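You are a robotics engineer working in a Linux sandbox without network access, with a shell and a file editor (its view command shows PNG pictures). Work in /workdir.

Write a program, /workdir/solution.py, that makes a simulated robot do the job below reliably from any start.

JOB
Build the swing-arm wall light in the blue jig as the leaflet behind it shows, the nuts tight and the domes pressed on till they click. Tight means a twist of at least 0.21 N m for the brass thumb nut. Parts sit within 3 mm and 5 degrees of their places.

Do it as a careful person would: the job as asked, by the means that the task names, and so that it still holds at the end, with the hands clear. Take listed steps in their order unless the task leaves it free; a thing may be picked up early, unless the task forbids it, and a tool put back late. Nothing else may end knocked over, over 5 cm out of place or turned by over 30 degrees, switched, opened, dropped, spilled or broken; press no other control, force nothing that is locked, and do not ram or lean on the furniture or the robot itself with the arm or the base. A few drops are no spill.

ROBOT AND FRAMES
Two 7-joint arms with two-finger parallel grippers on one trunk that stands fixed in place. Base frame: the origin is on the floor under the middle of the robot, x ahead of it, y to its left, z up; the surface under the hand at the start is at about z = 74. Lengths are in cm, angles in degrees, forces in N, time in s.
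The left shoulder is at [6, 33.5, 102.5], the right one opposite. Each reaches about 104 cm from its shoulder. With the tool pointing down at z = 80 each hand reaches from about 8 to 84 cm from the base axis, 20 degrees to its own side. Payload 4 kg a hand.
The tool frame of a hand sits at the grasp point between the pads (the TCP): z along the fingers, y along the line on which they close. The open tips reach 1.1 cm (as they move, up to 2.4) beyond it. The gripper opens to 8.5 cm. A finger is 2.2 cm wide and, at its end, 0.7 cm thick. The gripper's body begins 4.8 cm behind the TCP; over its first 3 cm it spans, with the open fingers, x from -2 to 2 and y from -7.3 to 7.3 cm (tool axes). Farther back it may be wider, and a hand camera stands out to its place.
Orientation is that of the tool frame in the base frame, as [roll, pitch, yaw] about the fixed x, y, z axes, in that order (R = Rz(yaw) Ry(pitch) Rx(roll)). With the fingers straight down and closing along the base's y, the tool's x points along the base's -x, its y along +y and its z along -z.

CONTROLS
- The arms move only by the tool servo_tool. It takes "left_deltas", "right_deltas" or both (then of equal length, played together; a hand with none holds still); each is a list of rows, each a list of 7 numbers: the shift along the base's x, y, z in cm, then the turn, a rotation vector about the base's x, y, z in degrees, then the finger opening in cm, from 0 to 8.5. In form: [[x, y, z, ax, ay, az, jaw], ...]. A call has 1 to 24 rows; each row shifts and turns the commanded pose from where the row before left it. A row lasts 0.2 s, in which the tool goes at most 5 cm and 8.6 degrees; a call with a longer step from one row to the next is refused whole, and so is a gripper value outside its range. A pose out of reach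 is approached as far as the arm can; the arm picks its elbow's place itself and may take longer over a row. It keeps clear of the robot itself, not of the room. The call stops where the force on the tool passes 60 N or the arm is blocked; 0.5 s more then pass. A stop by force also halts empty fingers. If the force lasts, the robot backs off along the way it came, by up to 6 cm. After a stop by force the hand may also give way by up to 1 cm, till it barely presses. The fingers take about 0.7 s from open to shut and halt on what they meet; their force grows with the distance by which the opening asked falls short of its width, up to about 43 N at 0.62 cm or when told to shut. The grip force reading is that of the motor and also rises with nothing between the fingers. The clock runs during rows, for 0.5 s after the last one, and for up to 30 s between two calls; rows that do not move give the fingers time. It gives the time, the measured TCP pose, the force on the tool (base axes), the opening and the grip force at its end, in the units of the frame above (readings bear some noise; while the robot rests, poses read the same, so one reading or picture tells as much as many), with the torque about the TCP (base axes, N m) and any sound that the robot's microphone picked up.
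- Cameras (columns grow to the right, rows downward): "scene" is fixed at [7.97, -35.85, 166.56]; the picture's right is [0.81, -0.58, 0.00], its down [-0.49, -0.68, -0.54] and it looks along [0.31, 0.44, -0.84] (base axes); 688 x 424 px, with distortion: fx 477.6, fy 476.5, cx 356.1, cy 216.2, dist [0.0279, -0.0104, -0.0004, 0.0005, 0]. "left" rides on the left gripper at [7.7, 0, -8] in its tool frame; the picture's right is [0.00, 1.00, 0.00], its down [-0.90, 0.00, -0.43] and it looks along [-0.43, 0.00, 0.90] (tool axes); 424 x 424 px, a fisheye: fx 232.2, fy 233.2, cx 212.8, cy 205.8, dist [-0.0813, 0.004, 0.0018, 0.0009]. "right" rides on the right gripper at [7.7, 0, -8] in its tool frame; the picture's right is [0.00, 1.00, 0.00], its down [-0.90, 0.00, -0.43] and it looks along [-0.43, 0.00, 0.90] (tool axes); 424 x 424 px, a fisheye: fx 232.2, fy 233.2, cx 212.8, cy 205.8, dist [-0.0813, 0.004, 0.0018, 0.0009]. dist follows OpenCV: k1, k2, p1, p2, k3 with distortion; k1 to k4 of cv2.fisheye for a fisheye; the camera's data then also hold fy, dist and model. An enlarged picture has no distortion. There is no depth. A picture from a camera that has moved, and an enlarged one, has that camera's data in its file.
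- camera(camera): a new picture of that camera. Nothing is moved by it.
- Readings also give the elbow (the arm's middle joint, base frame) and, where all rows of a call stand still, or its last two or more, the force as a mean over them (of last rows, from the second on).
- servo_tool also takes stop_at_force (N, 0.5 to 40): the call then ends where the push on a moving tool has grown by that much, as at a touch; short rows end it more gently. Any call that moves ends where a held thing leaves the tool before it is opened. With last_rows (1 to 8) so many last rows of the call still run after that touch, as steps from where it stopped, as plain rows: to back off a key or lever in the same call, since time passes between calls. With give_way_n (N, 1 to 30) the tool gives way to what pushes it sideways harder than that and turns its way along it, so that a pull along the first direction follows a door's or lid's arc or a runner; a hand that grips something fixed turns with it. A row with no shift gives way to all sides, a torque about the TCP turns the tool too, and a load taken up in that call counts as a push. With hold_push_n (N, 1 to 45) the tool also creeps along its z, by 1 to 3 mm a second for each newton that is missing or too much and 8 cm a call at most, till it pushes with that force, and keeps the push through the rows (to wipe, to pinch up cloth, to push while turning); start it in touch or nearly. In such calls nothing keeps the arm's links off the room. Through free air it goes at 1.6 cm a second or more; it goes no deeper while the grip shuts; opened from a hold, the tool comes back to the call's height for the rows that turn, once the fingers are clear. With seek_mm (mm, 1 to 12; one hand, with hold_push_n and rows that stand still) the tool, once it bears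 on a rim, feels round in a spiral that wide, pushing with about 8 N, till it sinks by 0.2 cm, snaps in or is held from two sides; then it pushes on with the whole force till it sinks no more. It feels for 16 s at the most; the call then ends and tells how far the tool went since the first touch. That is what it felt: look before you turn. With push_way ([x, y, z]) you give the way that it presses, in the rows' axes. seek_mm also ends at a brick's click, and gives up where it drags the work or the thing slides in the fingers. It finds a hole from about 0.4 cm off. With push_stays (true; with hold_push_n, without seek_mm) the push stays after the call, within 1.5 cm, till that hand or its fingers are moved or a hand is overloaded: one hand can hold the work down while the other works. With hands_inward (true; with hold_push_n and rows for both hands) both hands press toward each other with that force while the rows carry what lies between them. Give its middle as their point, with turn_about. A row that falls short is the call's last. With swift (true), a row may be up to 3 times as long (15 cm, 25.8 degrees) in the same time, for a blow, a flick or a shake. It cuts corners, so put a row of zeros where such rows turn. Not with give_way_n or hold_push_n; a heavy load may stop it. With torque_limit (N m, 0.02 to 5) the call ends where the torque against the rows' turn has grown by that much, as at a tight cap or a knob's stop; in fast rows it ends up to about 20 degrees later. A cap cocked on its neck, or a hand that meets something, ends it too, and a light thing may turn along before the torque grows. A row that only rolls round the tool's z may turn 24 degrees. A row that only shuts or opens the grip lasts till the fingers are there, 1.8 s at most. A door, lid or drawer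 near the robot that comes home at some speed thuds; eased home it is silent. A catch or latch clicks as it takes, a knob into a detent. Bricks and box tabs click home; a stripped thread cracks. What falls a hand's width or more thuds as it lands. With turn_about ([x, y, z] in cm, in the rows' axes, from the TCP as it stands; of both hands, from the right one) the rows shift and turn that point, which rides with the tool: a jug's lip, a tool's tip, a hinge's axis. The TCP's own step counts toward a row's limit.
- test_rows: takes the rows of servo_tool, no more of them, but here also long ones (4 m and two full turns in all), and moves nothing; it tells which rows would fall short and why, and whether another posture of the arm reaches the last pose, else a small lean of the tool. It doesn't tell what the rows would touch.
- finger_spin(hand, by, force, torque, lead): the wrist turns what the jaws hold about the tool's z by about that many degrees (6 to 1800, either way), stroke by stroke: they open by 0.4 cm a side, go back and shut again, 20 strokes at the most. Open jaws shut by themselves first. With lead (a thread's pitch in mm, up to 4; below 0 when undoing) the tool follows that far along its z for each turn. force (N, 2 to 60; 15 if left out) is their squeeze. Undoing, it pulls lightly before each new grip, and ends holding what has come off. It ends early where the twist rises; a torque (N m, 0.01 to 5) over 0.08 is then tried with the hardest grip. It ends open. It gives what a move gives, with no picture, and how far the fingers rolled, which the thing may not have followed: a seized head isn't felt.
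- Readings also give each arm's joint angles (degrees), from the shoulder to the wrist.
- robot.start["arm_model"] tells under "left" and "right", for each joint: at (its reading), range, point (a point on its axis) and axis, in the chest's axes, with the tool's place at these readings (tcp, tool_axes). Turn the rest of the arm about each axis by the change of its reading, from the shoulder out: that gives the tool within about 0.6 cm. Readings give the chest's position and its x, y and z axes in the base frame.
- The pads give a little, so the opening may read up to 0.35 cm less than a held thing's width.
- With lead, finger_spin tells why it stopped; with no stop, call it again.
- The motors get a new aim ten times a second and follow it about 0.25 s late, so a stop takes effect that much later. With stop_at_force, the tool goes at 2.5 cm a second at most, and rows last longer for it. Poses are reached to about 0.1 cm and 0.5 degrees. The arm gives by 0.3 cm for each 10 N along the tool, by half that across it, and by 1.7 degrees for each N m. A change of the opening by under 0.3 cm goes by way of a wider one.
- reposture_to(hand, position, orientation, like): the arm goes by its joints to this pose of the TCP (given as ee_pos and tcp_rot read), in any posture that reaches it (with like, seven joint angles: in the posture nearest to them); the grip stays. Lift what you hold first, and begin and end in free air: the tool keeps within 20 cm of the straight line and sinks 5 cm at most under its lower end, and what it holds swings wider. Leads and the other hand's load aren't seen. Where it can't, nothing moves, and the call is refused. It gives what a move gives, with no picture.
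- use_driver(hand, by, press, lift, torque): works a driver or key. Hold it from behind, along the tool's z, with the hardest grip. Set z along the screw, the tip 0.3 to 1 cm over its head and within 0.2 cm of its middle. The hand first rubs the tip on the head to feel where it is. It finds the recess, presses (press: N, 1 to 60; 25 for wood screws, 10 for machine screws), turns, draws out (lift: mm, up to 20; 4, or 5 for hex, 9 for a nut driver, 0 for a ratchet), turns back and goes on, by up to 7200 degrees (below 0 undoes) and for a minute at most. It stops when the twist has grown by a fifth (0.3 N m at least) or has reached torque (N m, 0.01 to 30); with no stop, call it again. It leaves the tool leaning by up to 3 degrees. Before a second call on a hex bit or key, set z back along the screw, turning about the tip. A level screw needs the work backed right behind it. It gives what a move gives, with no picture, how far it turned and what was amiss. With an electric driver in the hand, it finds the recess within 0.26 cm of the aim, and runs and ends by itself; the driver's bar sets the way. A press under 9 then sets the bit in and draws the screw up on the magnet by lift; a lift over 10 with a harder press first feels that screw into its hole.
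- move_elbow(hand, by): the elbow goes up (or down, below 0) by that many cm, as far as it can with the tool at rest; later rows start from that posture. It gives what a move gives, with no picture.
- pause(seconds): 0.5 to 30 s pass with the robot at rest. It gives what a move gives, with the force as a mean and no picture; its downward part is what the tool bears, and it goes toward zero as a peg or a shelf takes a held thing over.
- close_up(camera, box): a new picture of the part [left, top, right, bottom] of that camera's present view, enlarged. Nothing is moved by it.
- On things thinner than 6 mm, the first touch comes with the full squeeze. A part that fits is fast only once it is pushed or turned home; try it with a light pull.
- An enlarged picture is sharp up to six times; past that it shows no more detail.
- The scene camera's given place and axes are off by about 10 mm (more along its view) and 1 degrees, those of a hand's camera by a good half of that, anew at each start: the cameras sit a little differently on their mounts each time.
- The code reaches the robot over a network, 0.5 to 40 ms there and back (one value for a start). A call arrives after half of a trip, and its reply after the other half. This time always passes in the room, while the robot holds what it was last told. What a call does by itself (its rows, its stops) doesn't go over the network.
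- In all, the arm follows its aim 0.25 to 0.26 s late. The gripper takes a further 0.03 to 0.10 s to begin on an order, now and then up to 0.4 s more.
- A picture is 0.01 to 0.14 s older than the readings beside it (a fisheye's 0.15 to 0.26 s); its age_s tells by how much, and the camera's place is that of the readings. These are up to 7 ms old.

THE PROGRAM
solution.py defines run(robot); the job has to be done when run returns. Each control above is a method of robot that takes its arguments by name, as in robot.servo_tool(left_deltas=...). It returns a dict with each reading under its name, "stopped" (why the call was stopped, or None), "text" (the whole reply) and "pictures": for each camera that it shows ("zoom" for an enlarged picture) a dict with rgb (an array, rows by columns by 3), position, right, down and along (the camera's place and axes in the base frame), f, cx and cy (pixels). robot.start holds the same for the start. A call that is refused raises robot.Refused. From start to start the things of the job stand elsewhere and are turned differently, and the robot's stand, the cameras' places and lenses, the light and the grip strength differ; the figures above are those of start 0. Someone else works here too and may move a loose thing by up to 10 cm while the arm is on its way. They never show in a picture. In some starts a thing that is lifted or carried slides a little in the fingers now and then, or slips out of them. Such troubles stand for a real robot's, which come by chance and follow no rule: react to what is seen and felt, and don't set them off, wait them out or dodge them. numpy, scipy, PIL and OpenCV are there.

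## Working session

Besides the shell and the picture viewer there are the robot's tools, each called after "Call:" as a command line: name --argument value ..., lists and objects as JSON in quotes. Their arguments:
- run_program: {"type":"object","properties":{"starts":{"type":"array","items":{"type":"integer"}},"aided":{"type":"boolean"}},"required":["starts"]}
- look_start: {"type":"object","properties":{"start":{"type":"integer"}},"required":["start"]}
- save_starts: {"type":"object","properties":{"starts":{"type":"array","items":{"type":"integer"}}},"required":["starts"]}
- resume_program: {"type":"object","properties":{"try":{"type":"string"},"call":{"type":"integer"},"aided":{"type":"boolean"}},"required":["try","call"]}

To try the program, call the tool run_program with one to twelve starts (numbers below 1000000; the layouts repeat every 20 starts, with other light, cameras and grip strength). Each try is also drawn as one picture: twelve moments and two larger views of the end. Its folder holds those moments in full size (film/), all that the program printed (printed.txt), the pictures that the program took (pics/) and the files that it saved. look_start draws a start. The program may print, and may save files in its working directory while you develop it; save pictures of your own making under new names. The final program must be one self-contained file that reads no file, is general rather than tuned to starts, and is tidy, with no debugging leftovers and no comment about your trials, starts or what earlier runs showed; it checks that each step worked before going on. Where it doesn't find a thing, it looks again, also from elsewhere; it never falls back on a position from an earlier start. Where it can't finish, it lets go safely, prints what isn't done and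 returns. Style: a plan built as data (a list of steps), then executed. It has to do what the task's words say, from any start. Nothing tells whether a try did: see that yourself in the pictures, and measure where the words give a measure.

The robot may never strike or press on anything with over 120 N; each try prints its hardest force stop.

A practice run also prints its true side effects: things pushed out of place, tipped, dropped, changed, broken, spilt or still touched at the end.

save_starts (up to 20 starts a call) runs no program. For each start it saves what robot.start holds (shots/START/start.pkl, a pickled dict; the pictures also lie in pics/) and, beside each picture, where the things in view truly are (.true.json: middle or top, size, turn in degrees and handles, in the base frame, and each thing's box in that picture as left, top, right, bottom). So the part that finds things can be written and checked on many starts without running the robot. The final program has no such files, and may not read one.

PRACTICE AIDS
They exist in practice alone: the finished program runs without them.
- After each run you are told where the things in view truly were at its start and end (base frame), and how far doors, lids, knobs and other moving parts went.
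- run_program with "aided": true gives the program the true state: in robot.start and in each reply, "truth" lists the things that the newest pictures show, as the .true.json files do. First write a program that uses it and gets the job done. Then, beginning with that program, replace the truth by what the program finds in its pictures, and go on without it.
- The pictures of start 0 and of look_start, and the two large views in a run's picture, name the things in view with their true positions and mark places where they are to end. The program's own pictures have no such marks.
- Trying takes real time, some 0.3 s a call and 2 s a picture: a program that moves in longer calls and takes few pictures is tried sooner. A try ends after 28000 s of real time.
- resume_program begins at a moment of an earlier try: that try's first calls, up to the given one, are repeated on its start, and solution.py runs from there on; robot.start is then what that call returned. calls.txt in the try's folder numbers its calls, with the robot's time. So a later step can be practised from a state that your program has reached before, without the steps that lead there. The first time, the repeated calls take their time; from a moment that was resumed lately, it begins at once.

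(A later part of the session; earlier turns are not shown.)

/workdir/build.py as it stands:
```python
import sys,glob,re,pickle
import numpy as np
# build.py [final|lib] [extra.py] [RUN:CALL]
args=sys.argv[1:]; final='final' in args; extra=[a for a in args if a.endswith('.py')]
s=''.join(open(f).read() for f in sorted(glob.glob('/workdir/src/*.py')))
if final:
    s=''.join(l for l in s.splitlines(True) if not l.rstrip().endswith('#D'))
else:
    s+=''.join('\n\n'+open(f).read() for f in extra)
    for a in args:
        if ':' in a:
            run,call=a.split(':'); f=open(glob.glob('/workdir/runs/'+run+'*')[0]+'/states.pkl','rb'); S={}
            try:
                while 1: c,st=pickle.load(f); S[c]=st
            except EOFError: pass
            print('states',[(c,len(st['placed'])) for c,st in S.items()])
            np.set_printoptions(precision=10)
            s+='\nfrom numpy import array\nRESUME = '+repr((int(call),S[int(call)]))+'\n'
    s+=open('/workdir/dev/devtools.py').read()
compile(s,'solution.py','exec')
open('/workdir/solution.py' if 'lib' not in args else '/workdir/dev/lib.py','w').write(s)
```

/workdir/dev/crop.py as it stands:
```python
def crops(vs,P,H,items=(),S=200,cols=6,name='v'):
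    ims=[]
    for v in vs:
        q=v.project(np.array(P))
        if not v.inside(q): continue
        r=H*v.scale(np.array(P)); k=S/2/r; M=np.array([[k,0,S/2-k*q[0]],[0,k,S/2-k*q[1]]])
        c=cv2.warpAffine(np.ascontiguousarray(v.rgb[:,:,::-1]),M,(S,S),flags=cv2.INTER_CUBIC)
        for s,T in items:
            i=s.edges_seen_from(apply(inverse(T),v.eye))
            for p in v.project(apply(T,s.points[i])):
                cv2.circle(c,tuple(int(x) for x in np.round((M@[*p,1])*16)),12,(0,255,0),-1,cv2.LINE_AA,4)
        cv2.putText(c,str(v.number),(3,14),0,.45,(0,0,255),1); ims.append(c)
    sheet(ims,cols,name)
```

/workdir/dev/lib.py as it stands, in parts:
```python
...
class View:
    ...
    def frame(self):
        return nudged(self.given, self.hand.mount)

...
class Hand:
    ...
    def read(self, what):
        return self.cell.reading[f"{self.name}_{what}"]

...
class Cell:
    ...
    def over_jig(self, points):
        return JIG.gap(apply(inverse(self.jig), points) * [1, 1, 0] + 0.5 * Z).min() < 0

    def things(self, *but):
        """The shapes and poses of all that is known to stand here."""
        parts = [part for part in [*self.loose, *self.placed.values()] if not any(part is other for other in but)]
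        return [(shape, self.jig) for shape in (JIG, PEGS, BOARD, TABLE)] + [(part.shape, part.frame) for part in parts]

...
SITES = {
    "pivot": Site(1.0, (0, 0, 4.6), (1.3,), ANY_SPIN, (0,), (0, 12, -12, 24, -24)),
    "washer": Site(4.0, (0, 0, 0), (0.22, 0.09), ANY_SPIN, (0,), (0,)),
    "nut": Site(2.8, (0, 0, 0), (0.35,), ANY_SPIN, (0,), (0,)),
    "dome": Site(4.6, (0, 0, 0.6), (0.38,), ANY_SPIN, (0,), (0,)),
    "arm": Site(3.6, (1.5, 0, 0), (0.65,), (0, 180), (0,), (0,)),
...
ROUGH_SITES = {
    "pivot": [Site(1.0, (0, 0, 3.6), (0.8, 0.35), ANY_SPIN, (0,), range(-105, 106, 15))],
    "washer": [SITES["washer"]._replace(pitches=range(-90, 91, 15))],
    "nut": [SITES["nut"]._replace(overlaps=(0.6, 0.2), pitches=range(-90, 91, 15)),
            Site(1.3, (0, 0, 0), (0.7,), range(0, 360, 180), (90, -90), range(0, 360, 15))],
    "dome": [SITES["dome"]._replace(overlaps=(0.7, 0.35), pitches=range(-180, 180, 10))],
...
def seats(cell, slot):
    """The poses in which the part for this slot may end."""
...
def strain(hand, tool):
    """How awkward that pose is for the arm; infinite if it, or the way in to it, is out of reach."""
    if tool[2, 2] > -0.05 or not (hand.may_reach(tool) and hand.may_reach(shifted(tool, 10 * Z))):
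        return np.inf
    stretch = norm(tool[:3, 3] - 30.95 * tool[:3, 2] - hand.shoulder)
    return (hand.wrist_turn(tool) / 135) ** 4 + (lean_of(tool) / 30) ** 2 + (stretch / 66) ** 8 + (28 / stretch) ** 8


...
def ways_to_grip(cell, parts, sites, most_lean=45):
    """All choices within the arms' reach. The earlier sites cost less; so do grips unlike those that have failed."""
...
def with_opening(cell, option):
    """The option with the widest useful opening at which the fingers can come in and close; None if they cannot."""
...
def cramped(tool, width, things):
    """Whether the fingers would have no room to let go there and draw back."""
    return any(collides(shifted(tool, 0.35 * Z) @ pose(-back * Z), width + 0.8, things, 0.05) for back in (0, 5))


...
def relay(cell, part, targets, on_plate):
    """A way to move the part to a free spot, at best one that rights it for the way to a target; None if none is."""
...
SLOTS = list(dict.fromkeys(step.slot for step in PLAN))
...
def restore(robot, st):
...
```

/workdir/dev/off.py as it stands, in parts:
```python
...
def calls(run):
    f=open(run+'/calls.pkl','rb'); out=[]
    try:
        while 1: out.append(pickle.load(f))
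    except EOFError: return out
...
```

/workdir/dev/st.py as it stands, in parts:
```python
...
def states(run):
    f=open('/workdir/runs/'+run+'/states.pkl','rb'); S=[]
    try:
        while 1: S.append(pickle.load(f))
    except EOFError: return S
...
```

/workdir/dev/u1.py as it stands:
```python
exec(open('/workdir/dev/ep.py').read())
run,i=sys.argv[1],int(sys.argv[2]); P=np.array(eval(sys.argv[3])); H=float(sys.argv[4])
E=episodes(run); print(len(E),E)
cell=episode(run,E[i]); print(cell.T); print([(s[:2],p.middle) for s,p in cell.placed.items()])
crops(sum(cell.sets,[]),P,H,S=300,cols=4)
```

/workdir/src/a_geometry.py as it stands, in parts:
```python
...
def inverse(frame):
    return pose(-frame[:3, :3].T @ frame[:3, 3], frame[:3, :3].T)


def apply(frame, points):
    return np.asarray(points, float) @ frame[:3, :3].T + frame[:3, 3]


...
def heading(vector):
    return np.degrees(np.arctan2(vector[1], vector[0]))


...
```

Call:
run_program --starts '[55,58,51,48,60,61,62,63]' --aided true

```text
start 55: the program ran to its end; ended at 1776 s after 1185 calls; force stops 0; side effects: none; picture: runs/031_start55/film.png
truly, at the start (base frame, cm): short twin-rod arm middle [50.3, 21.0, 76.1], turned 180.0 degrees; short twin-rod arm middle [50.3, -32.0, 76.1], turned 180.0 degrees; black wall bracket middle [39.0, 31.7, 77.1], turned -107.0 degrees; black lamp head middle [53.1, -47.5, 76.5], turned -124.0 degrees; flat-sided brass pivot middle [43.7, 13.0, 78.3], turned -90.0 degrees; red friction washer middle [37.0, 13.0, 76.6], turned -90.0 degrees; flat-sided brass pivot middle [53.8, 31.4, 78.3], turned -81.0 degrees; red friction washer middle [37.0, 5.7, 76.6], turned -90.0 degrees; flat-sided brass pivot middle [43.7,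 -1.6, 78.3], turned -90.0 degrees; red friction washer middle [37.0, -1.6, 76.6], turned -90.0 degrees; brass thumb nut middle [35.4, -9.1, 75.8], turned -104.0 degrees; brass dome middle [43.5, -9.4, 76.3], turned -90.0 degrees; brass thumb nut middle [36.7, -16.7, 75.8], turned -90.0 degrees; brass dome middle [43.5, -16.7, 76.3], turned -90.0 degrees; brass thumb nut middle [36.7, -24.0, 75.8], turned -90.0 degrees; brass dome middle [43.5, -24.0, 76.3], turned -90.0 degrees
truly, at the end (base frame, cm): short twin-rod arm middle [55.6, 2.8, 79.4], turned 115.0 degrees; short twin-rod arm middle [55.5, -13.8, 81.6], turned -115.0 degrees; black wall bracket middle [54.6, 11.6, 81.6], turned 89.0 degrees; black lamp head middle [56.2, -22.6, 79.4], turned -90.0 degrees; flat-sided brass pivot middle [51.5, 11.7, 81.0], turned -93.0 degrees; red friction washer middle [51.5, 11.7, 80.5], turned -62.0 degrees; flat-sided brass pivot middle [59.5, -5.6, 81.0], turned -93.0 degrees; red friction washer middle [51.4, -22.7, 80.5], turned -101.0 degrees; flat-sided brass pivot middle [51.4, -22.7, 81.0], turned -92.0 degrees; red friction washer middle [59.4, -5.5, 80.5], turned -105.0 degrees; brass thumb nut middle [51.5, 11.7, 83.1], turned -119.0 degrees; brass dome middle [51.5, 11.7, 83.8], turned -90.0 degrees; brass thumb nut middle [59.5, -5.6, 83.1], turned 173.0 degrees; brass dome middle [59.5, -5.6, 83.8], turned -87.0 degrees; brass thumb nut middle [51.4, -22.7, 83.1], turned -109.0 degrees; brass dome middle [51.4, -22.7, 83.8], turned -96.0 degrees
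put on the pivot (right): the pivot was dropped on purpose
put on the arm (left and middle): the arm has slipped out of the fingers
put on the washer (right): the washer was dropped on purpose
put on the bracket (left): the bracket was dropped on purpose
put on the nut (left): the nut has slipped out of the fingers
put on the nut (middle): the nut was dropped on purpose
put on the nut (middle): the nut has slipped out of the fingers
put on the nut (middle): the nut slides over the thread, so it is upside down
real time 2076 s, cpu 226 s, 210 views

start 58: the program ran to its end; ended at 3250 s after 1901 calls; force stops 0; side effects: none; picture: runs/031_start58/film.png
truly, at the start (base frame, cm): short twin-rod arm middle [55.3, 31.0, 76.1], turned 180.0 degrees; short twin-rod arm middle [55.3, -22.0, 76.1], turned 180.0 degrees; black wall bracket middle [52.3, 49.2, 76.5], turned 176.0 degrees; black lamp head middle [47.3, -34.8, 76.6], turned -123.0 degrees; flat-sided brass pivot middle [59.7, 47.6, 77.1], turned -21.0 degrees; red friction washer middle [42.0, 23.0, 76.6], turned -90.0 degrees; flat-sided brass pivot middle [36.4, 31.2, 77.6], turned -92.0 degrees; red friction washer middle [42.0, 15.7, 76.6], turned -90.0 degrees; flat-sided brass pivot middle [48.8, 10.9, 78.3], turned -48.0 degrees; red friction washer middle [42.0, 8.4, 76.6], turned -90.0 degrees; brass thumb nut middle [41.7, 0.6, 75.8], turned -90.0 degrees; brass dome middle [48.5, 0.6, 76.3], turned -90.0 degrees; brass thumb nut middle [41.1, -5.6, 75.8], turned -66.0 degrees; brass dome middle [48.5, -6.7, 76.3], turned -90.0 degrees; brass thumb nut middle [42.6, -15.9, 75.8], turned 104.0 degrees; brass dome middle [48.5, -14.0, 76.3], turned -90.0 degrees
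truly, at the end (base frame, cm): short twin-rod arm middle [53.4, 9.9, 77.0], turned 119.0 degrees; short twin-rod arm middle [56.5, -23.4, 76.1], turned -180.0 degrees; black wall bracket middle [52.3, 49.2, 76.5], turned 176.0 degrees; black lamp head middle [47.3, -34.8, 76.6], turned -123.0 degrees; flat-sided brass pivot middle [56.6, 21.7, 81.0], turned -90.0 degrees; red friction washer middle [42.0, 23.0, 76.6], turned -90.0 degrees; flat-sided brass pivot middle [64.6, 4.5, 81.0], turned -90.0 degrees; red friction washer middle [42.0, 15.7, 76.6], turned -90.0 degrees; flat-sided brass pivot middle [56.6, -12.7, 81.0], turned -90.0 degrees; red friction washer middle [42.0, 8.4, 76.6], turned -90.0 degrees; brass thumb nut middle [41.7, 0.6, 75.8], turned -90.0 degrees; brass dome middle [48.5, 0.6, 76.3], turned -90.0 degrees; brass thumb nut middle [41.1, -5.6, 75.8], turned -66.0 degrees; brass dome middle [48.5, -6.7, 76.3], turned -90.0 degrees; brass thumb nut middle [42.6, -15.9, 75.8], turned 104.0 degrees; brass dome middle [48.5, -14.0, 76.3], turned -90.0 degrees
put on the pivot (right): the pivot was dropped on purpose
put on the arm (left and middle): the arm was dropped on purpose
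put on the arm (left and middle): the arm has slipped out of the fingers
put on the arm (left and middle): the arm does not come to lie so that it can be gripped
put on the arm (left and middle): the arm has slipped out of the fingers
put on the arm (left and middle): the arm does not come to lie so that it can be gripped
not done: put on the arm (left and middle)
not done: put on the lamp (right)
not done: put on the washer (right)
not done: put on the washer (left)
not done: put on the washer (middle)
not done: put on the bracket (left)
not done: put on the arm (right and middle)
not done: put on the nut (right)
not done: tighten the nut (right)
not done: put on the nut (left)
not done: tighten the nut (left)
not done: put on the nut (middle)
not done: tighten the nut (middle)
not done: put on the dome (right)
not done: press the dome (right)
not done: put on the dome (left)
not done: press the dome (left)
not done: put on the dome (middle)
not done: press the dome (middle)
real time 3430 s, cpu 1131 s, 431 views

start 51: the program ran to its end; ended at 1848 s after 1160 calls; force stops 0; side effects: none; picture: runs/031_start51/film.png
truly, at the start (base frame, cm): short twin-rod arm middle [45.3, 21.0, 76.1], turned 180.0 degrees; short twin-rod arm middle [45.3, -32.0, 76.1], turned 180.0 degrees; black wall bracket middle [43.7, 33.7, 76.6], turned -140.0 degrees; black lamp head middle [51.3, -45.0, 77.3], turned -136.0 degrees; flat-sided brass pivot middle [26.3, 20.3, 77.6], turned -94.0 degrees; red friction washer middle [32.0, 13.0, 76.6], turned -90.0 degrees; flat-sided brass pivot middle [38.7, 5.7, 78.3], turned -90.0 degrees; red friction washer middle [32.0, 5.7, 76.6], turned -90.0 degrees; flat-sided brass pivot middle [33.7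, 28.3, 78.3], turned -74.0 degrees; red friction washer middle [32.0, -1.6, 76.6], turned -90.0 degrees; brass thumb nut middle [31.7, -9.4, 75.8], turned -90.0 degrees; brass dome middle [38.5, -9.4, 76.3], turned -90.0 degrees; brass thumb nut middle [31.7, -16.7, 75.8], turned -90.0 degrees; brass dome middle [38.5, -16.7, 76.3], turned -90.0 degrees; brass thumb nut middle [31.7, -24.0, 75.8], turned -90.0 degrees; brass dome middle [38.5, -24.0, 76.3], turned -90.0 degrees
truly, at the end (base frame, cm): short twin-rod arm middle [50.6, 2.9, 79.4], turned 115.0 degrees; short twin-rod arm middle [50.6, -13.8, 81.6], turned -115.0 degrees; black wall bracket middle [49.7, 11.7, 81.6], turned -91.0 degrees; black lamp head middle [51.2, -22.6, 79.4], turned -90.0 degrees; flat-sided brass pivot middle [54.5, -5.5, 81.0], turned -93.0 degrees; red friction washer middle [46.5, 11.8, 80.5], turned -72.0 degrees; flat-sided brass pivot middle [46.4, -22.7, 81.0], turned -93.0 degrees; red friction washer middle [54.4, -5.4, 80.5], turned -90.0 degrees; flat-sided brass pivot middle [46.5, 11.7, 81.0], turned -93.0 degrees; red friction washer middle [46.4, -22.6, 80.5], turned -91.0 degrees; brass thumb nut middle [46.4, -22.7, 83.1], turned -107.0 degrees; brass dome middle [46.5, 11.7, 83.8], turned -94.0 degrees; brass thumb nut middle [46.5, 11.7, 83.1], turned 52.0 degrees; brass dome middle [46.4, -22.7, 83.8], turned -89.0 degrees; brass thumb nut middle [54.5, -5.5, 83.1], turned -102.0 degrees; brass dome middle [54.5, -5.5, 83.8], turned -78.0 degrees
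put on the pivot (left): the pivot was dropped on purpose
put on the lamp (right): the lamp was dropped on purpose
put on the nut (right): the nut is not where it was
put on the nut (right): the nut was dropped on purpose
put on the nut (right): the nut slides over the thread, so it is upside down
put on the dome (middle): the dome was dropped on purpose
real time 2381 s, cpu 205 s, 194 views

start 48: the program ran to its end; ended at 1903 s after 1131 calls; force stops 0; side effects: none; picture: runs/031_start48/film.png
truly, at the start (base frame, cm): short twin-rod arm middle [50.3, 31.0, 76.1], turned -180.0 degrees; short twin-rod arm middle [50.3, -22.0, 76.1], turned -180.0 degrees; black wall bracket middle [57.4, 44.8, 76.5], turned 142.0 degrees; black lamp head middle [58.3, -38.4, 76.4], turned 44.0 degrees; flat-sided brass pivot middle [33.7, 29.8, 78.3], turned -28.0 degrees; red friction washer middle [37.0, 23.0, 76.6], turned -90.0 degrees; flat-sided brass pivot middle [43.7, 15.7, 78.3], turned -90.0 degrees; red friction washer middle [37.0, 15.7, 76.6], turned -90.0 degrees; flat-sided brass pivot middle [43.7, 8.4, 78.3], turned -90.0 degrees; red friction washer middle [37.0, 8.4, 76.6], turned -90.0 degrees; brass thumb nut middle [36.7, 0.6, 75.8], turned -90.0 degrees; brass dome middle [43.5, 0.6, 76.3], turned -90.0 degrees; brass thumb nut middle [37.0, -4.9, 75.8], turned 8.0 degrees; brass dome middle [43.5, -6.7, 76.3], turned -90.0 degrees; brass thumb nut middle [36.7, -14.0, 75.8], turned -90.0 degrees; brass dome middle [43.5, -14.0, 76.3], turned -90.0 degrees
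truly, at the end (base frame, cm): short twin-rod arm middle [55.6, 12.9, 79.4], turned 115.0 degrees; short twin-rod arm middle [55.5, -3.8, 81.6], turned -115.0 degrees; black wall bracket middle [54.7, 21.7, 81.6], turned -91.0 degrees; black lamp head middle [56.2, -12.6, 79.4], turned -90.0 degrees; flat-sided brass pivot middle [59.5, 4.5, 81.0], turned -93.0 degrees; red friction washer middle [59.5, 4.5, 80.5], turned -96.0 degrees; flat-sided brass pivot middle [51.5, 21.8, 81.0], turned -93.0 degrees; red friction washer middle [51.5, 21.8, 80.5], turned -89.0 degrees; flat-sided brass pivot middle [51.4, -12.7, 81.0], turned -93.0 degrees; red friction washer middle [51.4, -12.6, 80.5], turned -90.0 degrees; brass thumb nut middle [51.5, 21.8, 83.1], turned -110.0 degrees; brass dome middle [51.5, 21.8, 83.8], turned -89.0 degrees; brass thumb nut middle [59.5, 4.5, 83.1], turned -7.0 degrees; brass dome middle [59.5, 4.5, 83.8], turned -86.0 degrees; brass thumb nut middle [51.4, -12.7, 83.1], turned -147.0 degrees; brass dome middle [51.4, -12.7, 83.8], turned -87.0 degrees
put on the pivot (left): the pivot was dropped on purpose
put on the lamp (right): the lamp was dropped on purpose
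put on the washer (left): the washer was dropped on purpose
put on the nut (left): the nut was dropped on purpose
put on the dome (right): the dome is not where it was
put on the dome (left): the dome has slipped out of the fingers
real time 2711 s, cpu 505 s, 207 views

start 60: the program ran to its end; ended at 1653 s after 1073 calls; force stops 0; side effects: none; picture: runs/031_start60/film.png
truly, at the start (base frame, cm): short twin-rod arm middle [50.3, 36.0, 76.1], turned -180.0 degrees; short twin-rod arm middle [50.3, -17.0, 76.1], turned -180.0 degrees; black wall bracket middle [57.6, 49.4, 76.5], turned 150.0 degrees; black lamp head middle [47.5, -28.5, 77.0], turned 143.0 degrees; flat-sided brass pivot middle [43.4, 42.3, 78.3], turned -7.0 degrees; red friction washer middle [37.0, 28.0, 76.6], turned -90.0 degrees; flat-sided brass pivot middle [43.7, 20.7, 78.3], turned -90.0 degrees; red friction washer middle [37.0, 20.7, 76.6], turned -90.0 degrees; flat-sided brass pivot middle [43.7, 13.4, 78.3], turned -90.0 degrees; red friction washer middle [37.0, 13.4, 76.6], turned -90.0 degrees; brass thumb nut middle [34.9, 7.1, 75.8], turned 77.0 degrees; brass dome middle [43.5, 5.6, 76.3], turned -90.0 degrees; brass thumb nut middle [36.7, -1.7, 75.8], turned -90.0 degrees; brass dome middle [43.5, -1.7, 76.3], turned -90.0 degrees; brass thumb nut middle [36.7, -9.0, 75.8], turned -90.0 degrees; brass dome middle [43.5, -9.0, 76.3], turned -90.0 degrees
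truly, at the end (base frame, cm): short twin-rod arm middle [55.5, 17.9, 79.4], turned 115.0 degrees; short twin-rod arm middle [55.5, 1.1, 81.6], turned -115.0 degrees; black wall bracket middle [54.6, 26.7, 81.6], turned -91.0 degrees; black lamp head middle [56.2, -7.6, 79.4], turned 90.0 degrees; flat-sided brass pivot middle [59.4, 9.5, 81.0], turned -93.0 degrees; red friction washer middle [51.4, 26.8, 80.5], turned -93.0 degrees; flat-sided brass pivot middle [51.5, 26.7, 81.0], turned -93.0 degrees; red friction washer middle [59.4, 9.5, 80.5], turned -91.0 degrees; flat-sided brass pivot middle [51.4, -7.7, 81.0], turned -93.0 degrees; red friction washer middle [51.4, -7.7, 80.5], turned -90.0 degrees; brass thumb nut middle [51.5, 26.7, 83.1], turned 57.0 degrees; brass dome middle [51.5, 26.7, 83.8], turned -90.0 degrees; brass thumb nut middle [59.4, 9.5, 83.1], turned -104.0 degrees; brass dome middle [59.4, 9.5, 83.8], turned -92.0 degrees; brass thumb nut middle [51.4, -7.7, 83.1], turned -100.0 degrees; brass dome middle [51.4, -7.7, 83.8], turned -90.0 degrees
put on the pivot (right): the pivot was dropped on purpose
put on the arm (left and middle): the arm has slipped out of the fingers
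put on the lamp (right): the lamp has slipped out of the fingers
put on the washer (middle): the washer was dropped on purpose
put on the bracket (left): the bracket was dropped on purpose
put on the nut (right): the nut was dropped on purpose
real time 2107 s, cpu 231 s, 190 views

start 61: the program ran to its end; ended at 1865 s after 1265 calls; force stops 0; side effects: none; picture: runs/031_start61/film.png
truly, at the start (base frame, cm): short twin-rod arm middle [40.3, 31.0, 76.1], turned -180.0 degrees; short twin-rod arm middle [40.3, -22.0, 76.1], turned -180.0 degrees; black wall bracket middle [46.9, 42.9, 76.7], turned -152.0 degrees; black lamp head middle [43.7, -34.0, 76.6], turned 135.0 degrees; flat-sided brass pivot middle [33.7, 23.0, 78.3], turned -90.0 degrees; red friction washer middle [27.0, 23.0, 76.6], turned -90.0 degrees; flat-sided brass pivot middle [33.7, 15.7, 78.3], turned -90.0 degrees; red friction washer middle [27.0, 15.7, 76.6], turned -90.0 degrees; flat-sided brass pivot middle [33.7, 8.4, 78.3], turned -90.0 degrees; red friction washer middle [27.0, 8.4, 76.6], turned -90.0 degrees; brass thumb nut middle [25.7, 2.5, 75.8], turned 14.0 degrees; brass dome middle [32.7, 1.6, 76.3], turned -169.0 degrees; brass thumb nut middle [26.7, -6.7, 75.8], turned -90.0 degrees; brass dome middle [33.5, -6.7, 76.3], turned -90.0 degrees; brass thumb nut middle [26.7, -14.0, 75.8], turned -90.0 degrees; brass dome middle [33.5, -14.0, 76.3], turned -90.0 degrees
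truly, at the end (base frame, cm): short twin-rod arm middle [45.6, 12.9, 79.4], turned 115.0 degrees; short twin-rod arm middle [45.6, -3.8, 81.6], turned -115.0 degrees; black wall bracket middle [44.7, 21.7, 81.6], turned -91.0 degrees; black lamp head middle [46.3, -12.6, 79.4], turned -90.0 degrees; flat-sided brass pivot middle [41.5, 21.8, 81.0], turned -93.0 degrees; red friction washer middle [41.5, 21.8, 80.5], turned -93.0 degrees; flat-sided brass pivot middle [49.5, 4.6, 81.0], turned -93.0 degrees; red friction washer middle [41.5, -12.7, 80.5], turned -90.0 degrees; flat-sided brass pivot middle [41.5, -12.7, 81.0], turned -93.0 degrees; red friction washer middle [49.5, 4.5, 80.5], turned 94.0 degrees; brass thumb nut middle [41.5, 21.8, 83.1], turned -2.0 degrees; brass dome middle [41.5, 21.8, 83.8], turned 170.0 degrees; brass thumb nut middle [41.5, -12.7, 83.1], turned -47.0 degrees; brass dome middle [49.5, 4.6, 83.8], turned -96.0 degrees; brass thumb nut middle [49.5, 4.6, 83.1], turned -113.0 degrees; brass dome middle [41.5, -12.7, 83.8], turned -94.0 degrees
put on the pivot (right): the pivot does not go down into its place
put on the pivot (right): the pivot does not go down into its place
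put on the lamp (right): the lamp was dropped on purpose
put on the washer (right): the washer was dropped on purpose
put on the arm (right and middle): the arm was dropped on purpose
put on the nut (middle): the nut has slipped out of the fingers
put on the dome (left): the dome was dropped on purpose
real time 2325 s, cpu 293 s, 223 views

start 62: the program ran to its end; ended at 1329 s after 907 calls; force stops 0; side effects: none; picture: runs/031_start62/film.png
truly, at the start (base frame, cm): short twin-rod arm middle [40.3, 26.0, 76.1], turned -180.0 degrees; short twin-rod arm middle [40.3, -27.0, 76.1], turned -180.0 degrees; black wall bracket middle [37.2, 38.8, 76.5], turned -55.0 degrees; black lamp head middle [34.0, -38.2, 77.1], turned -96.0 degrees; flat-sided brass pivot middle [33.7, 18.0, 78.3], turned -90.0 degrees; red friction washer middle [27.0, 18.0, 76.6], turned -90.0 degrees; flat-sided brass pivot middle [33.7, 10.7, 78.3], turned -90.0 degrees; red friction washer middle [27.0, 10.7, 76.6], turned -90.0 degrees; flat-sided brass pivot middle [33.7, 3.4, 78.3], turned -90.0 degrees; red friction washer middle [27.0, 3.4, 76.6], turned -90.0 degrees; brass thumb nut middle [26.7, -4.4, 75.8], turned -90.0 degrees; brass dome middle [33.5, -4.4, 76.3], turned -90.0 degrees; brass thumb nut middle [26.7, -11.7, 75.8], turned -90.0 degrees; brass dome middle [33.5, -11.7, 76.3], turned -90.0 degrees; brass thumb nut middle [26.7, -19.0, 75.8], turned -90.0 degrees; brass dome middle [33.5, -19.0, 76.3], turned -90.0 degrees
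truly, at the end (base frame, cm): short twin-rod arm middle [45.5, 7.9, 79.4], turned 115.0 degrees; short twin-rod arm middle [45.6, -8.8, 81.6], turned -115.0 degrees; black wall bracket middle [44.6, 16.8, 81.6], turned -92.0 degrees; black lamp head middle [46.3, -17.6, 79.4], turned -90.0 degrees; flat-sided brass pivot middle [41.4, 16.8, 81.0], turned -92.0 degrees; red friction washer middle [49.4, -0.4, 80.5], turned -95.0 degrees; flat-sided brass pivot middle [49.4, -0.4, 81.0], turned -92.0 degrees; red friction washer middle [41.4, 16.8, 80.5], turned -89.0 degrees; flat-sided brass pivot middle [41.5, -17.6, 81.0], turned -91.0 degrees; red friction washer middle [41.5, -17.6, 80.5], turned -89.0 degrees; brass thumb nut middle [41.4, 16.8, 83.1], turned -105.0 degrees; brass dome middle [41.4, 16.8, 83.8], turned -89.0 degrees; brass thumb nut middle [41.5, -17.6, 83.1], turned -105.0 degrees; brass dome middle [41.5, -17.6, 83.8], turned -87.0 degrees; brass thumb nut middle [49.4, -0.4, 83.1], turned -107.0 degrees; brass dome middle [49.4, -0.4, 83.8], turned -91.0 degrees
put on the pivot (right): the pivot was dropped on purpose
put on the lamp (right): the lamp was dropped on purpose
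put on the washer (middle): the washer was dropped on purpose
put on the dome (middle): the dome was dropped on purpose
real time 1693 s, cpu 180 s, 148 views

start 63: the program ran to its end; ended at 1812 s after 1169 calls; force stops 0; side effects: none; picture: runs/031_start63/film.png
truly, at the start (base frame, cm): short twin-rod arm middle [55.3, 21.0, 76.1], turned -180.0 degrees; short twin-rod arm middle [55.3, -32.0, 76.1], turned -180.0 degrees; black wall bracket middle [58.2, 33.2, 77.1], turned 72.0 degrees; black lamp head middle [58.0, -51.1, 76.4], turned -18.0 degrees; flat-sided brass pivot middle [39.2, 22.2, 78.3], turned -68.0 degrees; red friction washer middle [42.0, 13.0, 76.6], turned -90.0 degrees; flat-sided brass pivot middle [48.4, 34.1, 78.3], turned -92.0 degrees; red friction washer middle [42.0, 5.7, 76.6], turned -90.0 degrees; flat-sided brass pivot middle [48.7, -1.6, 78.3], turned -90.0 degrees; red friction washer middle [42.0, -1.6, 76.6], turned -90.0 degrees; brass thumb nut middle [40.0, -9.7, 75.8], turned 33.0 degrees; brass dome middle [48.5, -9.4, 76.3], turned -90.0 degrees; brass thumb nut middle [41.7, -16.7, 75.8], turned -90.0 degrees; brass dome middle [48.5, -16.7, 76.3], turned -90.0 degrees; brass thumb nut middle [41.7, -24.0, 75.8], turned -90.0 degrees; brass dome middle [48.5, -24.0, 76.3], turned -90.0 degrees
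truly, at the end (base frame, cm): short twin-rod arm middle [60.7, 2.8, 79.4], turned 115.0 degrees; short twin-rod arm middle [60.6, -13.9, 81.6], turned -115.0 degrees; black wall bracket middle [59.8, 11.7, 81.6], turned -90.0 degrees; black lamp head middle [61.3, -22.6, 79.4], turned -89.0 degrees; flat-sided brass pivot middle [56.5, 11.7, 81.0], turned -92.0 degrees; red friction washer middle [64.5, -5.5, 80.5], turned -81.0 degrees; flat-sided brass pivot middle [64.5, -5.6, 81.0], turned -93.0 degrees; red friction washer middle [56.6, 11.7, 80.5], turned -93.0 degrees; flat-sided brass pivot middle [56.5, -22.7, 81.0], turned -92.0 degrees; red friction washer middle [56.5, -22.7, 80.5], turned -88.0 degrees; brass thumb nut middle [56.5, 11.7, 83.1], turned 19.0 degrees; brass dome middle [56.5, 11.7, 83.8], turned -93.0 degrees; brass thumb nut middle [64.5, -5.6, 83.1], turned -107.0 degrees; brass dome middle [64.5, -5.6, 83.8], turned -86.0 degrees; brass thumb nut middle [56.5, -22.7, 83.1], turned -107.0 degrees; brass dome middle [56.5, -22.7, 83.8], turned -90.0 degrees
put on the pivot (right): the pivot is not where it was
put on the pivot (middle): the pivot was dropped on purpose
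put on the arm (left and middle): the arm was dropped on purpose
put on the arm (left and middle): the arm has slipped out of the fingers
put on the washer (left): the washer was dropped on purpose
put on the bracket (left): the bracket was dropped on purpose
put on the nut (left): the nut has slipped out of the fingers
real time 2201 s, cpu 321 s, 212 views
```

```bash
cd /workdir; grep -v -E "settled|stroke |pivot [0-9]|short:" runs/031_start58/log.txt | cut -c1-150 | sed -n '45,135p'
```

```text
[242 339s] PICK arm left [55.3  31.02 76.2 ] 3.795 5.600 (1.5, 0, 0) 180.000 [ 0. -0.  0.] lean 0
[245 343s]    track 49 arm [55.33 31.06 76.2 ] 0.000 0.037 0.953
[248 346s]    track 50 arm [55.33 31.05 76.2 ] 0.000 0.097 0.900
[252 351s]    gripped arm 3.610 43.100 [-0.02  0.03 -0.  ] [ 0.1  0.1 -0.3] [-1.1, 0.3, -0.3]
[253 352s] STEP arm ('left', 'middle') 4.180
[256 357s]    held 51 arm moved [ 0.05 -0.05 -0.04] [ 0.01 -1.11  0.04] 0.876
[262 362s] LATE
[263 363s] DROPPED arm at [-0.67  7.25 13.43]
[263 363s] TROUBLE put on the arm (left and middle) the arm was dropped on purpose
[268 367s]    confirm 52 arm ('left', 'middle') [-0.01 -0.01 -0.  ] [-0.01 -0.03 -0.  ] 0.112 0.450
[271 371s]    confirm 53 arm ('left', 'middle') [ 0.01 -0.04 -0.03] [-0.08 -0.06 -0.27] 0.116 0.450
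[274 375s]    confirm 54 arm ('left', 'middle') [-0.01 -0.   -0.01] [-0.01 -0.02 -0.17] 0.104 0.450
[277 381s]    confirm 55 pivot ('middle',) [0.02 0.1  0.  ] [ 0.01  0.01 -0.18] 0.908 0.660
[280 385s]    confirm 56 pivot ('left',) [-0.02  0.01  0.  ] [ 0.01  0.02 -0.03] 0.893 0.660
[285 391s]    confirm 57 pivot ('right',) [ 0.03 -0.01  0.  ] [-0.   -0.    0.06] 0.947 0.660
[311 417s]    missing {} 118
[311 417s] survey arm 0.93 [ 55.3 -22.   76.2] 0; arm 0.91 [53.4  9.9 77. ] 3; lamp 0.84 [ 47.3 -34.8  76.7] 10; washer 0.89 [42.  15.7 76.7] 0; washe
[311 417s]    vs truth:
[314 444s] PICK arm right [ 55.3  -21.98  76.2 ] 0.160 5.600 (1.5, 0, 0) 180.000 [ 0. -0.  0.] lean 0
[317 447s]    track 66 arm [ 55.34 -21.97  76.2 ] 0.000 -0.033 0.955
[320 450s]    track 67 arm [ 55.33 -21.96  76.2 ] 0.000 0.037 0.921
[326 457s]    gripped arm 3.620 43.100 [ 0.12 -0.02  0.02] [ 0.2  -0.    0.24] [-0.7, 0.6, 2.1]
[327 459s] PUT DOWN arm [ 56.51 -23.49  76.2 ] tilt 0
[329 464s]    lowered arm left 0.020 [ 0.16 -0.17] [-1.1, -0.5, 1.9] [0.11, -0.28, -0.02]
[357 494s]    missing {} 143
[357 494s] survey arm 0.93 [ 56.6 -23.6  76.2] 0; arm 0.91 [53.4  9.9 77. ] 3; lamp 0.83 [ 47.3 -34.8  76.7] 11; washer 0.89 [42.  23.  76.7] 0; washe
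[357 494s]    vs truth:
[360 521s] PICK arm right [ 56.63 -23.63  76.2 ] 0.183 5.600 (1.5, 0, 0) 180.000 [ 0. -0.  0.] lean 0
[363 525s]    track 76 arm [ 56.63 -23.62  76.2 ] 0.000 -0.189 0.949
[366 527s]    track 77 arm [ 56.62 -23.62  76.2 ] 0.000 -0.095 0.915
[370 534s]    gripped arm 3.630 42.200 [-0.01 -0.02 -0.01] [ 0.3 -0.2 -0.2] [-0.2, 0.2, 0.1]
[371 534s] PUT DOWN arm [ 56.51 -23.49  76.2 ] tilt 0
[373 540s]    lowered arm left -0.008 [0.19 0.03] [-1.2, -0.3, 2.3] [0.09, -0.23, -0.08]
[401 571s]    missing {} 169
[401 571s] survey arm 0.93 [ 56.7 -23.4  76.2] 0; arm 0.90 [53.3  9.9 77.1] 3; lamp 0.85 [ 47.3 -34.8  76.7] 11; washer 0.88 [42.  15.7 76.7] 0; washe
[401 571s]    vs truth:
[404 599s] PICK arm right [ 56.71 -23.44  76.2 ] 0.186 5.600 (1.5, 0, 0) 180.000 [ 0. -0.  0.] lean 0
[407 603s]    track 86 arm [ 56.72 -23.43  76.2 ] 0.000 0.060 0.944
[410 605s]    track 87 arm [ 56.72 -23.42  76.2 ] 0.000 0.122 0.921
[414 611s]    gripped arm 3.610 42.600 [-0.    0.09  0.02] [ 0.1  -0.2   0.02] [0.7, -0.3, 1.1]
[415 612s] PUT DOWN arm [ 56.51 -23.49  76.2 ] tilt 0
[417 617s]    lowered arm left -0.015 [ 0.17 -0.07] [-0.5, 0.1, -0.4] [0.03, -0.18, 0.0]
[445 649s]    missing {} 195
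[445 649s] survey arm 0.93 [ 56.7 -23.5  76.2] 0; arm 0.91 [53.4  9.9 77. ] 3; lamp 0.84 [ 47.3 -34.8  76.7] 10; washer 0.88 [42.  23.  76.7] 0; washe
[445 649s]    vs truth:
[448 676s] PICK arm right [ 56.71 -23.54  76.2 ] 0.186 5.600 (1.5, 0, 0) 180.000 [ 0. -0.  0.] lean 0
[451 680s]    track 96 arm [ 56.71 -23.55  76.2 ] 0.000 0.020 0.953
[454 682s]    track 97 arm [ 56.7  -23.54  76.2 ] 0.000 0.136 0.910
[458 688s]    gripped arm 3.590 43.200 [-0.01  0.07 -0.09] [ 0.1   0.1  -0.06] [-0.5, 0.0, 1.6]
[459 689s] PUT DOWN arm [ 56.51 -23.49  76.2 ] tilt 0
[461 694s]    lowered arm left 0.004 [-0.03 -0.08] [-0.3, 0.2, 0.0] [-0.03, -0.15, -0.02]
[489 724s]    missing {} 222
[489 724s] survey arm 0.93 [ 56.5 -23.5  76.2] 0; arm 0.91 [53.4  9.9 77. ] 4; lamp 0.85 [ 47.3 -34.8  76.7] 10; washer 0.87 [42.  15.7 76.7] 0; washe
[489 724s]    vs truth:
[492 752s] PICK arm right [ 56.51 -23.54  76.2 ] 0.181 5.600 (1.5, 0, 0) 180.000 [ 0. -0.  0.] lean 0
[495 756s]    track 106 arm [ 56.52 -23.56  76.2 ] 0.000 -0.370 0.920
[498 758s]    track 107 arm [ 56.51 -23.56  76.2 ] 0.000 -0.341 0.919
[503 766s]    gripped arm 3.600 43.300 [ 0.06 -0.04 -0.  ] [ 0.1   0.1  -0.04] [-0.3, 0.6, 0.2]
[504 768s] TROUBLE put on the arm (left and middle) the arm has slipped out of the fingers
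[511 777s]    confirm 108 arm ('left', 'middle') [-0.    0.01 -0.08] [-0.07 -0.03 -0.09] 0.118 0.450
[514 781s]    confirm 109 arm ('left', 'middle') [-0.02 -0.01  0.06] [ 0.05  0.   -0.73] 0.111 0.450
[517 784s]    confirm 110 arm ('left', 'middle') [-0.01 -0.01 -0.04] [ 0.05  0.02 -0.41] 0.101 0.450
[520 791s]    confirm 111 pivot ('middle',) [-0.    0.02  0.  ] [ 0.01  0.01 -0.04] 0.911 0.660
[523 793s]    confirm 112 pivot ('left',) [-0.    0.01  0.  ] [0.01 0.01 0.04] 0.910 0.660
[528 800s]    confirm 113 pivot ('right',) [ 0.   -0.02  0.  ] [-0.01 -0.    0.39] 0.923 0.660
[554 825s]    missing {} 251
[554 825s] survey arm 0.92 [ 56.5 -23.5  76.2] 0; arm 0.91 [53.4  9.9 77. ] 3; lamp 0.84 [ 47.3 -34.8  76.7] 10; washer 0.89 [42.  23.  76.7] 0; washe
[554 825s]    vs truth:
[557 854s] PICK arm right [ 56.48 -23.48  76.2 ] 0.180 5.600 (1.5, 0, 0) 180.000 [ 0. -0.  0.] lean 0
[560 858s]    track 122 arm [ 56.52 -23.49  76.2 ] 0.000 -0.656 0.948
[563 860s]    track 123 arm [ 56.51 -23.48  76.2 ] 0.000 -0.593 0.921
[567 867s]    gripped arm 3.620 42.100 [-0.12 -0.11  0.04] [ 0.1  -0.    0.01] [-0.5, -0.3, -0.3]
[568 868s] PUT DOWN arm [ 56.51 -23.49  76.2 ] tilt 0
[570 873s]    lowered arm left 0.014 [ 0.09 -0.08] [1.2, -0.4, -0.6] [-0.02, 0.19, 0.01]
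[598 905s]    missing {} 276
[598 905s] survey arm 0.93 [ 56.6 -23.5  76.2] 0; arm 0.91 [53.4  9.9 77. ] 3; lamp 0.85 [ 47.3 -34.8  76.7] 11; washer 0.87 [42.  15.7 76.7] 0; washe
[598 905s]    vs truth:
[601 932s] PICK arm right [ 56.57 -23.55  76.2 ] 0.182 5.600 (1.5, 0, 0) 180.000 [ 0. -0.  0.] lean 0
[604 935s]    track 132 arm [ 56.59 -23.57  76.2 ] 0.000 -0.136 0.947
[607 938s]    track 133 arm [ 56.59 -23.56  76.2 ] 0.000 -0.102 0.905
[613 946s]    gripped arm 3.590 42.300 [-0.06  0.06 -0.05] [ 0.2 -0.  -0.2] [1.3, 0.6, -1.1]
[614 947s] PUT DOWN arm [ 56.51 -23.49  76.2 ] tilt 0
[616 952s]    lowered arm left 0.010 [-0.1  0. ] [0.1, 0.7, 3.0] [0.04, 0.28, -0.01]
[644 981s]    missing {} 301
[644 981s] survey arm 0.91 [ 56.4 -23.5  76.2] 0; arm 0.90 [53.4  9.9 77. ] 4; lamp 0.84 [ 47.3 -34.8  76.7] 10; washer 0.87 [42.  23.  76.7] 0; washe
[644 981s]    vs truth:
[647 1008s] PICK arm right [ 56.43 -23.46  76.2 ] 0.179 5.600 (1.5, 0, 0) 180.000 [ 0. -0.  0.] lean 0
[650 1012s]    track 142 arm [ 56.43 -23.46  76.2 ] 0.000 -0.011 0.938
[653 1014s]    track 143 arm [ 56.43 -23.46  76.2 ] 0.000 0.027 0.922
[656 1019s]    gripped arm 3.590 42.900 [ 0.12 -0.1  -0.03] [-0.2  -0.3  -0.07] [0.5, -0.7, -0.1]
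[657 1020s] PUT DOWN arm [ 56.51 -23.49  76.2 ] tilt 0
```

```bash
cd /workdir && grep -v -E "settled|stroke |pivot [0-9]|short:" runs/031_start61/log.txt | cut -c1-170 | sed -n '1,62p'
```

```text
[34 48s] jig [46.52  4.54 75.27] 0.043 [-0.27 -0.25 -0.64 -0.17 -0.04 -0.34] [ 0.6  -0.37 -0.12  0.34 -0.05  0.27] [0.74 0.89 0.77 0.76 0.77 0.79 0.9  0.81 0.87 0.85]
[61 81s]    missing {} 37
[61 81s]    vs truth:
[64 112s] PICK pivot right [33.71  8.4  78.38] 3.951 3.000 (0, 0, 4.6) -135.000 [ 0. -0.  0.] lean 0
[67 118s]    track 19 pivot [33.73  8.42 78.38] 0.001 0.128 0.884
[70 120s]    track 20 pivot [33.73  8.42 78.38] 0.002 -0.018 0.892
[76 129s] STEP pivot ('right',) 2.680
[76 129s] DROPS planned [('dome', ('left',)), ('arm', ('right', 'middle')), ('washer', ('right',)), ('lamp', ('right',))]
[79 132s]    held 21 pivot moved [-0.06 -0.02  0.2 ] [-0.56  3.02  1.34] 0.709
[85 138s]    lowered pivot left 0.398 [ 0.01 -0.01] [-0.5, 0.0, 0.1] [0.02, -0.05, 0.0]
[88 140s]    held 22 pivot moved [-0.11 -0.01  0.12] [-0.09  2.75 -0.23] 0.738
[95 147s]    lowered pivot left 0.387 [0.08 0.02] [0.2, 0.3, 0.6] [0.05, -0.01, -0.03]
[98 149s]    held 23 pivot moved [-0.02 -0.    0.02] [-0.04  0.38 -0.17] 0.771
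[105 156s]    lowered pivot left 0.397 [0.08 0.03] [-0.3, -0.4, 0.8] [0.0, -0.04, 0.0]
[108 158s]    held 24 pivot moved [0.01 0.   0.01] [ 0.13 -0.06  0.02] 0.745
[115 164s]    lowered pivot left 0.345 [0.03 0.02] [0.0, 1.0, 0.4] [0.02, -0.01, 0.02]
[118 166s]    held 25 pivot moved [-0.01  0.    0.01] [-0.09  0.97  0.02] 0.683
[124 172s]    lowered pivot left 0.317 [0.01 0.13] [0.0, -0.9, -0.3] [-0.04, -0.02, 0.02]
[126 173s]    held 26 pivot moved [-0.01  0.   -0.06] [ 0.06  1.76 -0.26] 0.818
[128 176s]    lowered pivot left 0.331 [-0.05  0.  ] [0.1, 0.4, -1.5] [0.01, 0.04, 0.01]
[131 178s]    held 27 pivot moved [ 0.05 -0.03 -0.04] [-0.44  2.72  0.86] 0.747
[138 184s]    lowered pivot left 0.748 [ 0.01 -0.14] [0.4, -0.1, 0.0] [-0.01, 0.0, -0.01]
[138 184s] TROUBLE put on the pivot (right) the pivot does not go down into its place
[139 184s] PUT DOWN pivot [ 27.54 -29.47  78.38] tilt 0
[141 192s]    lowered pivot left 0.405 [-0.07 -0.08] [-1.1, 0.1, 0.3] [-0.02, -0.01, -0.01]
[146 200s]    confirm 28 pivot ('right',) [-0.07 -0.09  0.  ] [ 0.    0.   -0.39] 0.127 0.660
[149 204s]    confirm 29 pivot ('right',) [0.06 0.08 0.  ] [ 0.   -0.01  0.02] 0.131 0.660
[152 208s]    confirm 30 pivot ('right',) [-0.06  0.05  0.  ] [-0.    0.   -0.01] 0.117 0.660
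[178 237s]    missing {} 75
[178 237s]    vs truth:
[181 268s] PICK pivot right [ 27.33 -29.38  78.38] 5.108 3.000 (0, 0, 4.6) 90.000 [12. -0.  0.] lean 12
[184 272s]    track 39 pivot [ 27.39 -29.41  78.38] 0.001 91.027 0.939
[187 274s]    track 40 pivot [ 27.37 -29.41  78.38] 0.001 91.047 0.955
[192 281s] STEP pivot ('right',) 2.680
[195 286s]    held 41 pivot moved [ 0.05 -0.02 -0.13] [11.3  -1.36 58.69] 0.377
[197 287s]    held 42 pivot moved [ 0.35 -0.04  1.71] [-0.18  3.82  2.58] 0.807
[199 288s]    held 43 pivot moved [ 0.01  0.01 -0.03] [-0.09 -0.26 -0.31] 0.826
[206 294s]    lowered pivot left 0.582 [ 0.07 -0.04] [-0.7, 0.3, -1.6] [0.02, 0.01, 0.0]
[209 297s]    held 44 pivot moved [-0.04 -0.02  0.  ] [ 0.11 -2.36  0.01] 0.816
[215 302s]    lowered pivot left 0.589 [-0.01  0.03] [-0.1, -0.3, 0.3] [-0.04, -0.11, 0.07]
[218 304s]    held 45 pivot moved [-0.05  0.   -0.  ] [ 0.44 -2.58  0.42] 0.789
[224 310s]    lowered pivot left 0.618 [0.09 0.04] [0.2, 1.4, 0.2] [0.01, 0.0, 0.01]
[227 312s]    held 46 pivot moved [-0.02 -0.02 -0.01] [ 0.37 -1.44 -0.01] 0.811
[235 319s]    lowered pivot left 0.359 [-0.12 -0.08] [0.2, 0.1, 0.4] [0.0, -0.01, -0.02]
[238 321s]    held 47 pivot moved [ 0.04  0.02 -0.  ] [-0.68  2.43  0.18] 0.810
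[244 326s]    lowered pivot left 0.417 [0.04 0.14] [0.5, -1.1, -0.6] [-0.01, -0.04, -0.02]
[247 329s]    held 48 pivot moved [ 0.01  0.01 -0.01] [0.23 0.32 0.29] 0.828
[253 334s]    lowered pivot left 0.603 [-0.02 -0.09] [-1.0, -1.2, -2.1] [-0.01, 0.01, 0.04]
[253 334s] TROUBLE put on the pivot (right) the pivot does not go down into its place
[254 334s] PUT DOWN pivot [ 29.54 -31.47  78.38] tilt 0
[256 341s]    lowered pivot left 0.474 [-0.   -0.11] [0.2, 0.1, -0.4] [0.03, -0.01, 0.03]
[261 346s]    confirm 49 pivot ('right',) [-0.08 -0.07  0.  ] [0.   0.   0.08] 0.123 0.660
[264 351s]    confirm 50 pivot ('right',) [0.07 0.01 0.  ] [-0.   -0.01 -0.1 ] 0.110 0.660
[267 355s]    confirm 51 pivot ('right',) [0.08 0.02 0.  ] [0.  0.  0.1] 0.152 0.660
[293 385s]    missing {} 111
[293 385s]    vs truth:
[296 416s] PICK pivot right [ 29.59 -31.74  78.38] 4.951 3.000 (0, 0, 4.6) 180.000 [ 0. 12. -0.] lean 12
[299 419s]    track 60 pivot [ 29.63 -31.75  78.38] 0.001 -1.040 0.943
[302 421s]    track 61 pivot [ 29.63 -31.76  78.38] 0.001 -0.922 0.954
[307 429s] STEP pivot ('right',) 2.680
[310 434s]    held 62 pivot moved [-0.09 -0.    0.02] [0.2  0.28 0.72] 0.941
[316 439s]    lowered pivot left 0.036 [0.04 0.01] [-0.4, -1.0, -0.1] [-0.01, 0.0, 0.01]
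```

```bash
cd /workdir && export OMP_NUM_THREADS=1; python3 build.py lib; cat dev/st.py; cat > dev/u4.py <<'E'
exec(open('/workdir/dev/ep.py').read())
run='031_start58'; S=states(run); print([c for c,s in S])
C=calls('/workdir/runs/'+run); st=[s for c,s in S if c<=312][-1]
cell=restore(types.SimpleNamespace(start=dict(C[0])),st)
slot=SLOTS[3]; T=seats(cell,slot)
for p in cell.loose:
    if p.kind!='arm': continue
    print(p.middle,apply(inverse(cell.jig),p.frame[:3,3]),heading(p.frame[:3,0]),p.frame[2,:3],cell.over_jig(p.corners))
    O=ways_to_grip(cell,[p],[SITES['arm']]); print(' direct',[(o.hand.name,round(o.cost,1),with_opening(cell,o) is not None,round(strain(o.hand,T[0]@o.grip),1),cramped(T[0]@o.grip,3.6,cell.things(p))) for o in O])
    O=ways_to_grip(cell,[p],ROUGH_SITES['arm'],85); print(' rough',len(O),sum(with_opening(cell,o) is not None for o in O))
    for x in (-5,-3.5,-1,1.5,4):
        print(x,[sum(with_opening(cell,o) is not None for o in ways_to_grip(cell,[p],[SITES['arm']._replace(point=(x,0,0),overlaps=(ov,),pitches=(0,15,-15))],85)) for ov in (0.65,0.45,0.3,0.15)])
    print(' relay',(r:=relay(cell,p,T,True)) and apply(r.target,p.shape.middle))
E
timeout 300 python3 dev/u4.py; python3 dev/u1.py 031_start58 $(python3 - <<'E'
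print(4)
E
) "[53.4,9.9,77]" 14 >/dev/null
```

```text
exec(open('/workdir/dev/off.py').read())
def states(run):
    f=open('/workdir/runs/'+run+'/states.pkl','rb'); S=[]
    try:
        while 1: S.append(pickle.load(f))
    except EOFError: return S
def cell_at(run,index=-1):
    c,st=states(run)[index]; C=calls('/workdir/runs/'+run)
    start=dict(C[0]); start.update({k:v for k,v in C[c][2].items()}) if 'time' in C[c][2] else None
    return restore(types.SimpleNamespace(start=start),st)
[61, 86, 124, 156, 184, 239, 263, 311, 504, 554, 1080, 1126, 1320, 1370]
[ 55.3  -21.98  76.2 ] [ -6.51 -26.49   0.86] -0.11057580462480905 [ 0. -0.  1.] False
 direct [('right', np.float64(2.5), True, inf, False), ('right', np.float64(0.2), True, inf, False)]
 rough 30 8
-5 [2, 8, 8, 8]
-3.5 [2, 8, 8, 8]
-1 [2, 8, 8, 8]
1.5 [2, 8, 8, 8]
4 [2, 6, 6, 6]
 relay [ 56.51 -23.49  76.2 ]
[53.36  9.9  77.02] [-8.3   5.65  1.67] -60.51346282237781 [0.05 0.01 1.  ] True
 direct [('left', np.float64(1.6), False, np.float64(1.5), False), ('left', np.float64(0.2), False, np.float64(0.5), False), ('right', np.float64(0.9), False, inf, False), ('right', np.float64(1.2), False, inf, False)]
 rough 48 0
-5 [0, 0, 0, 4]
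-3.5 [0, 0, 0, 4]
-1 [0, 0, 4, 4]
1.5 [0, 4, 4, 12]
4 [0, 4, 12, 12]
 relay None
```

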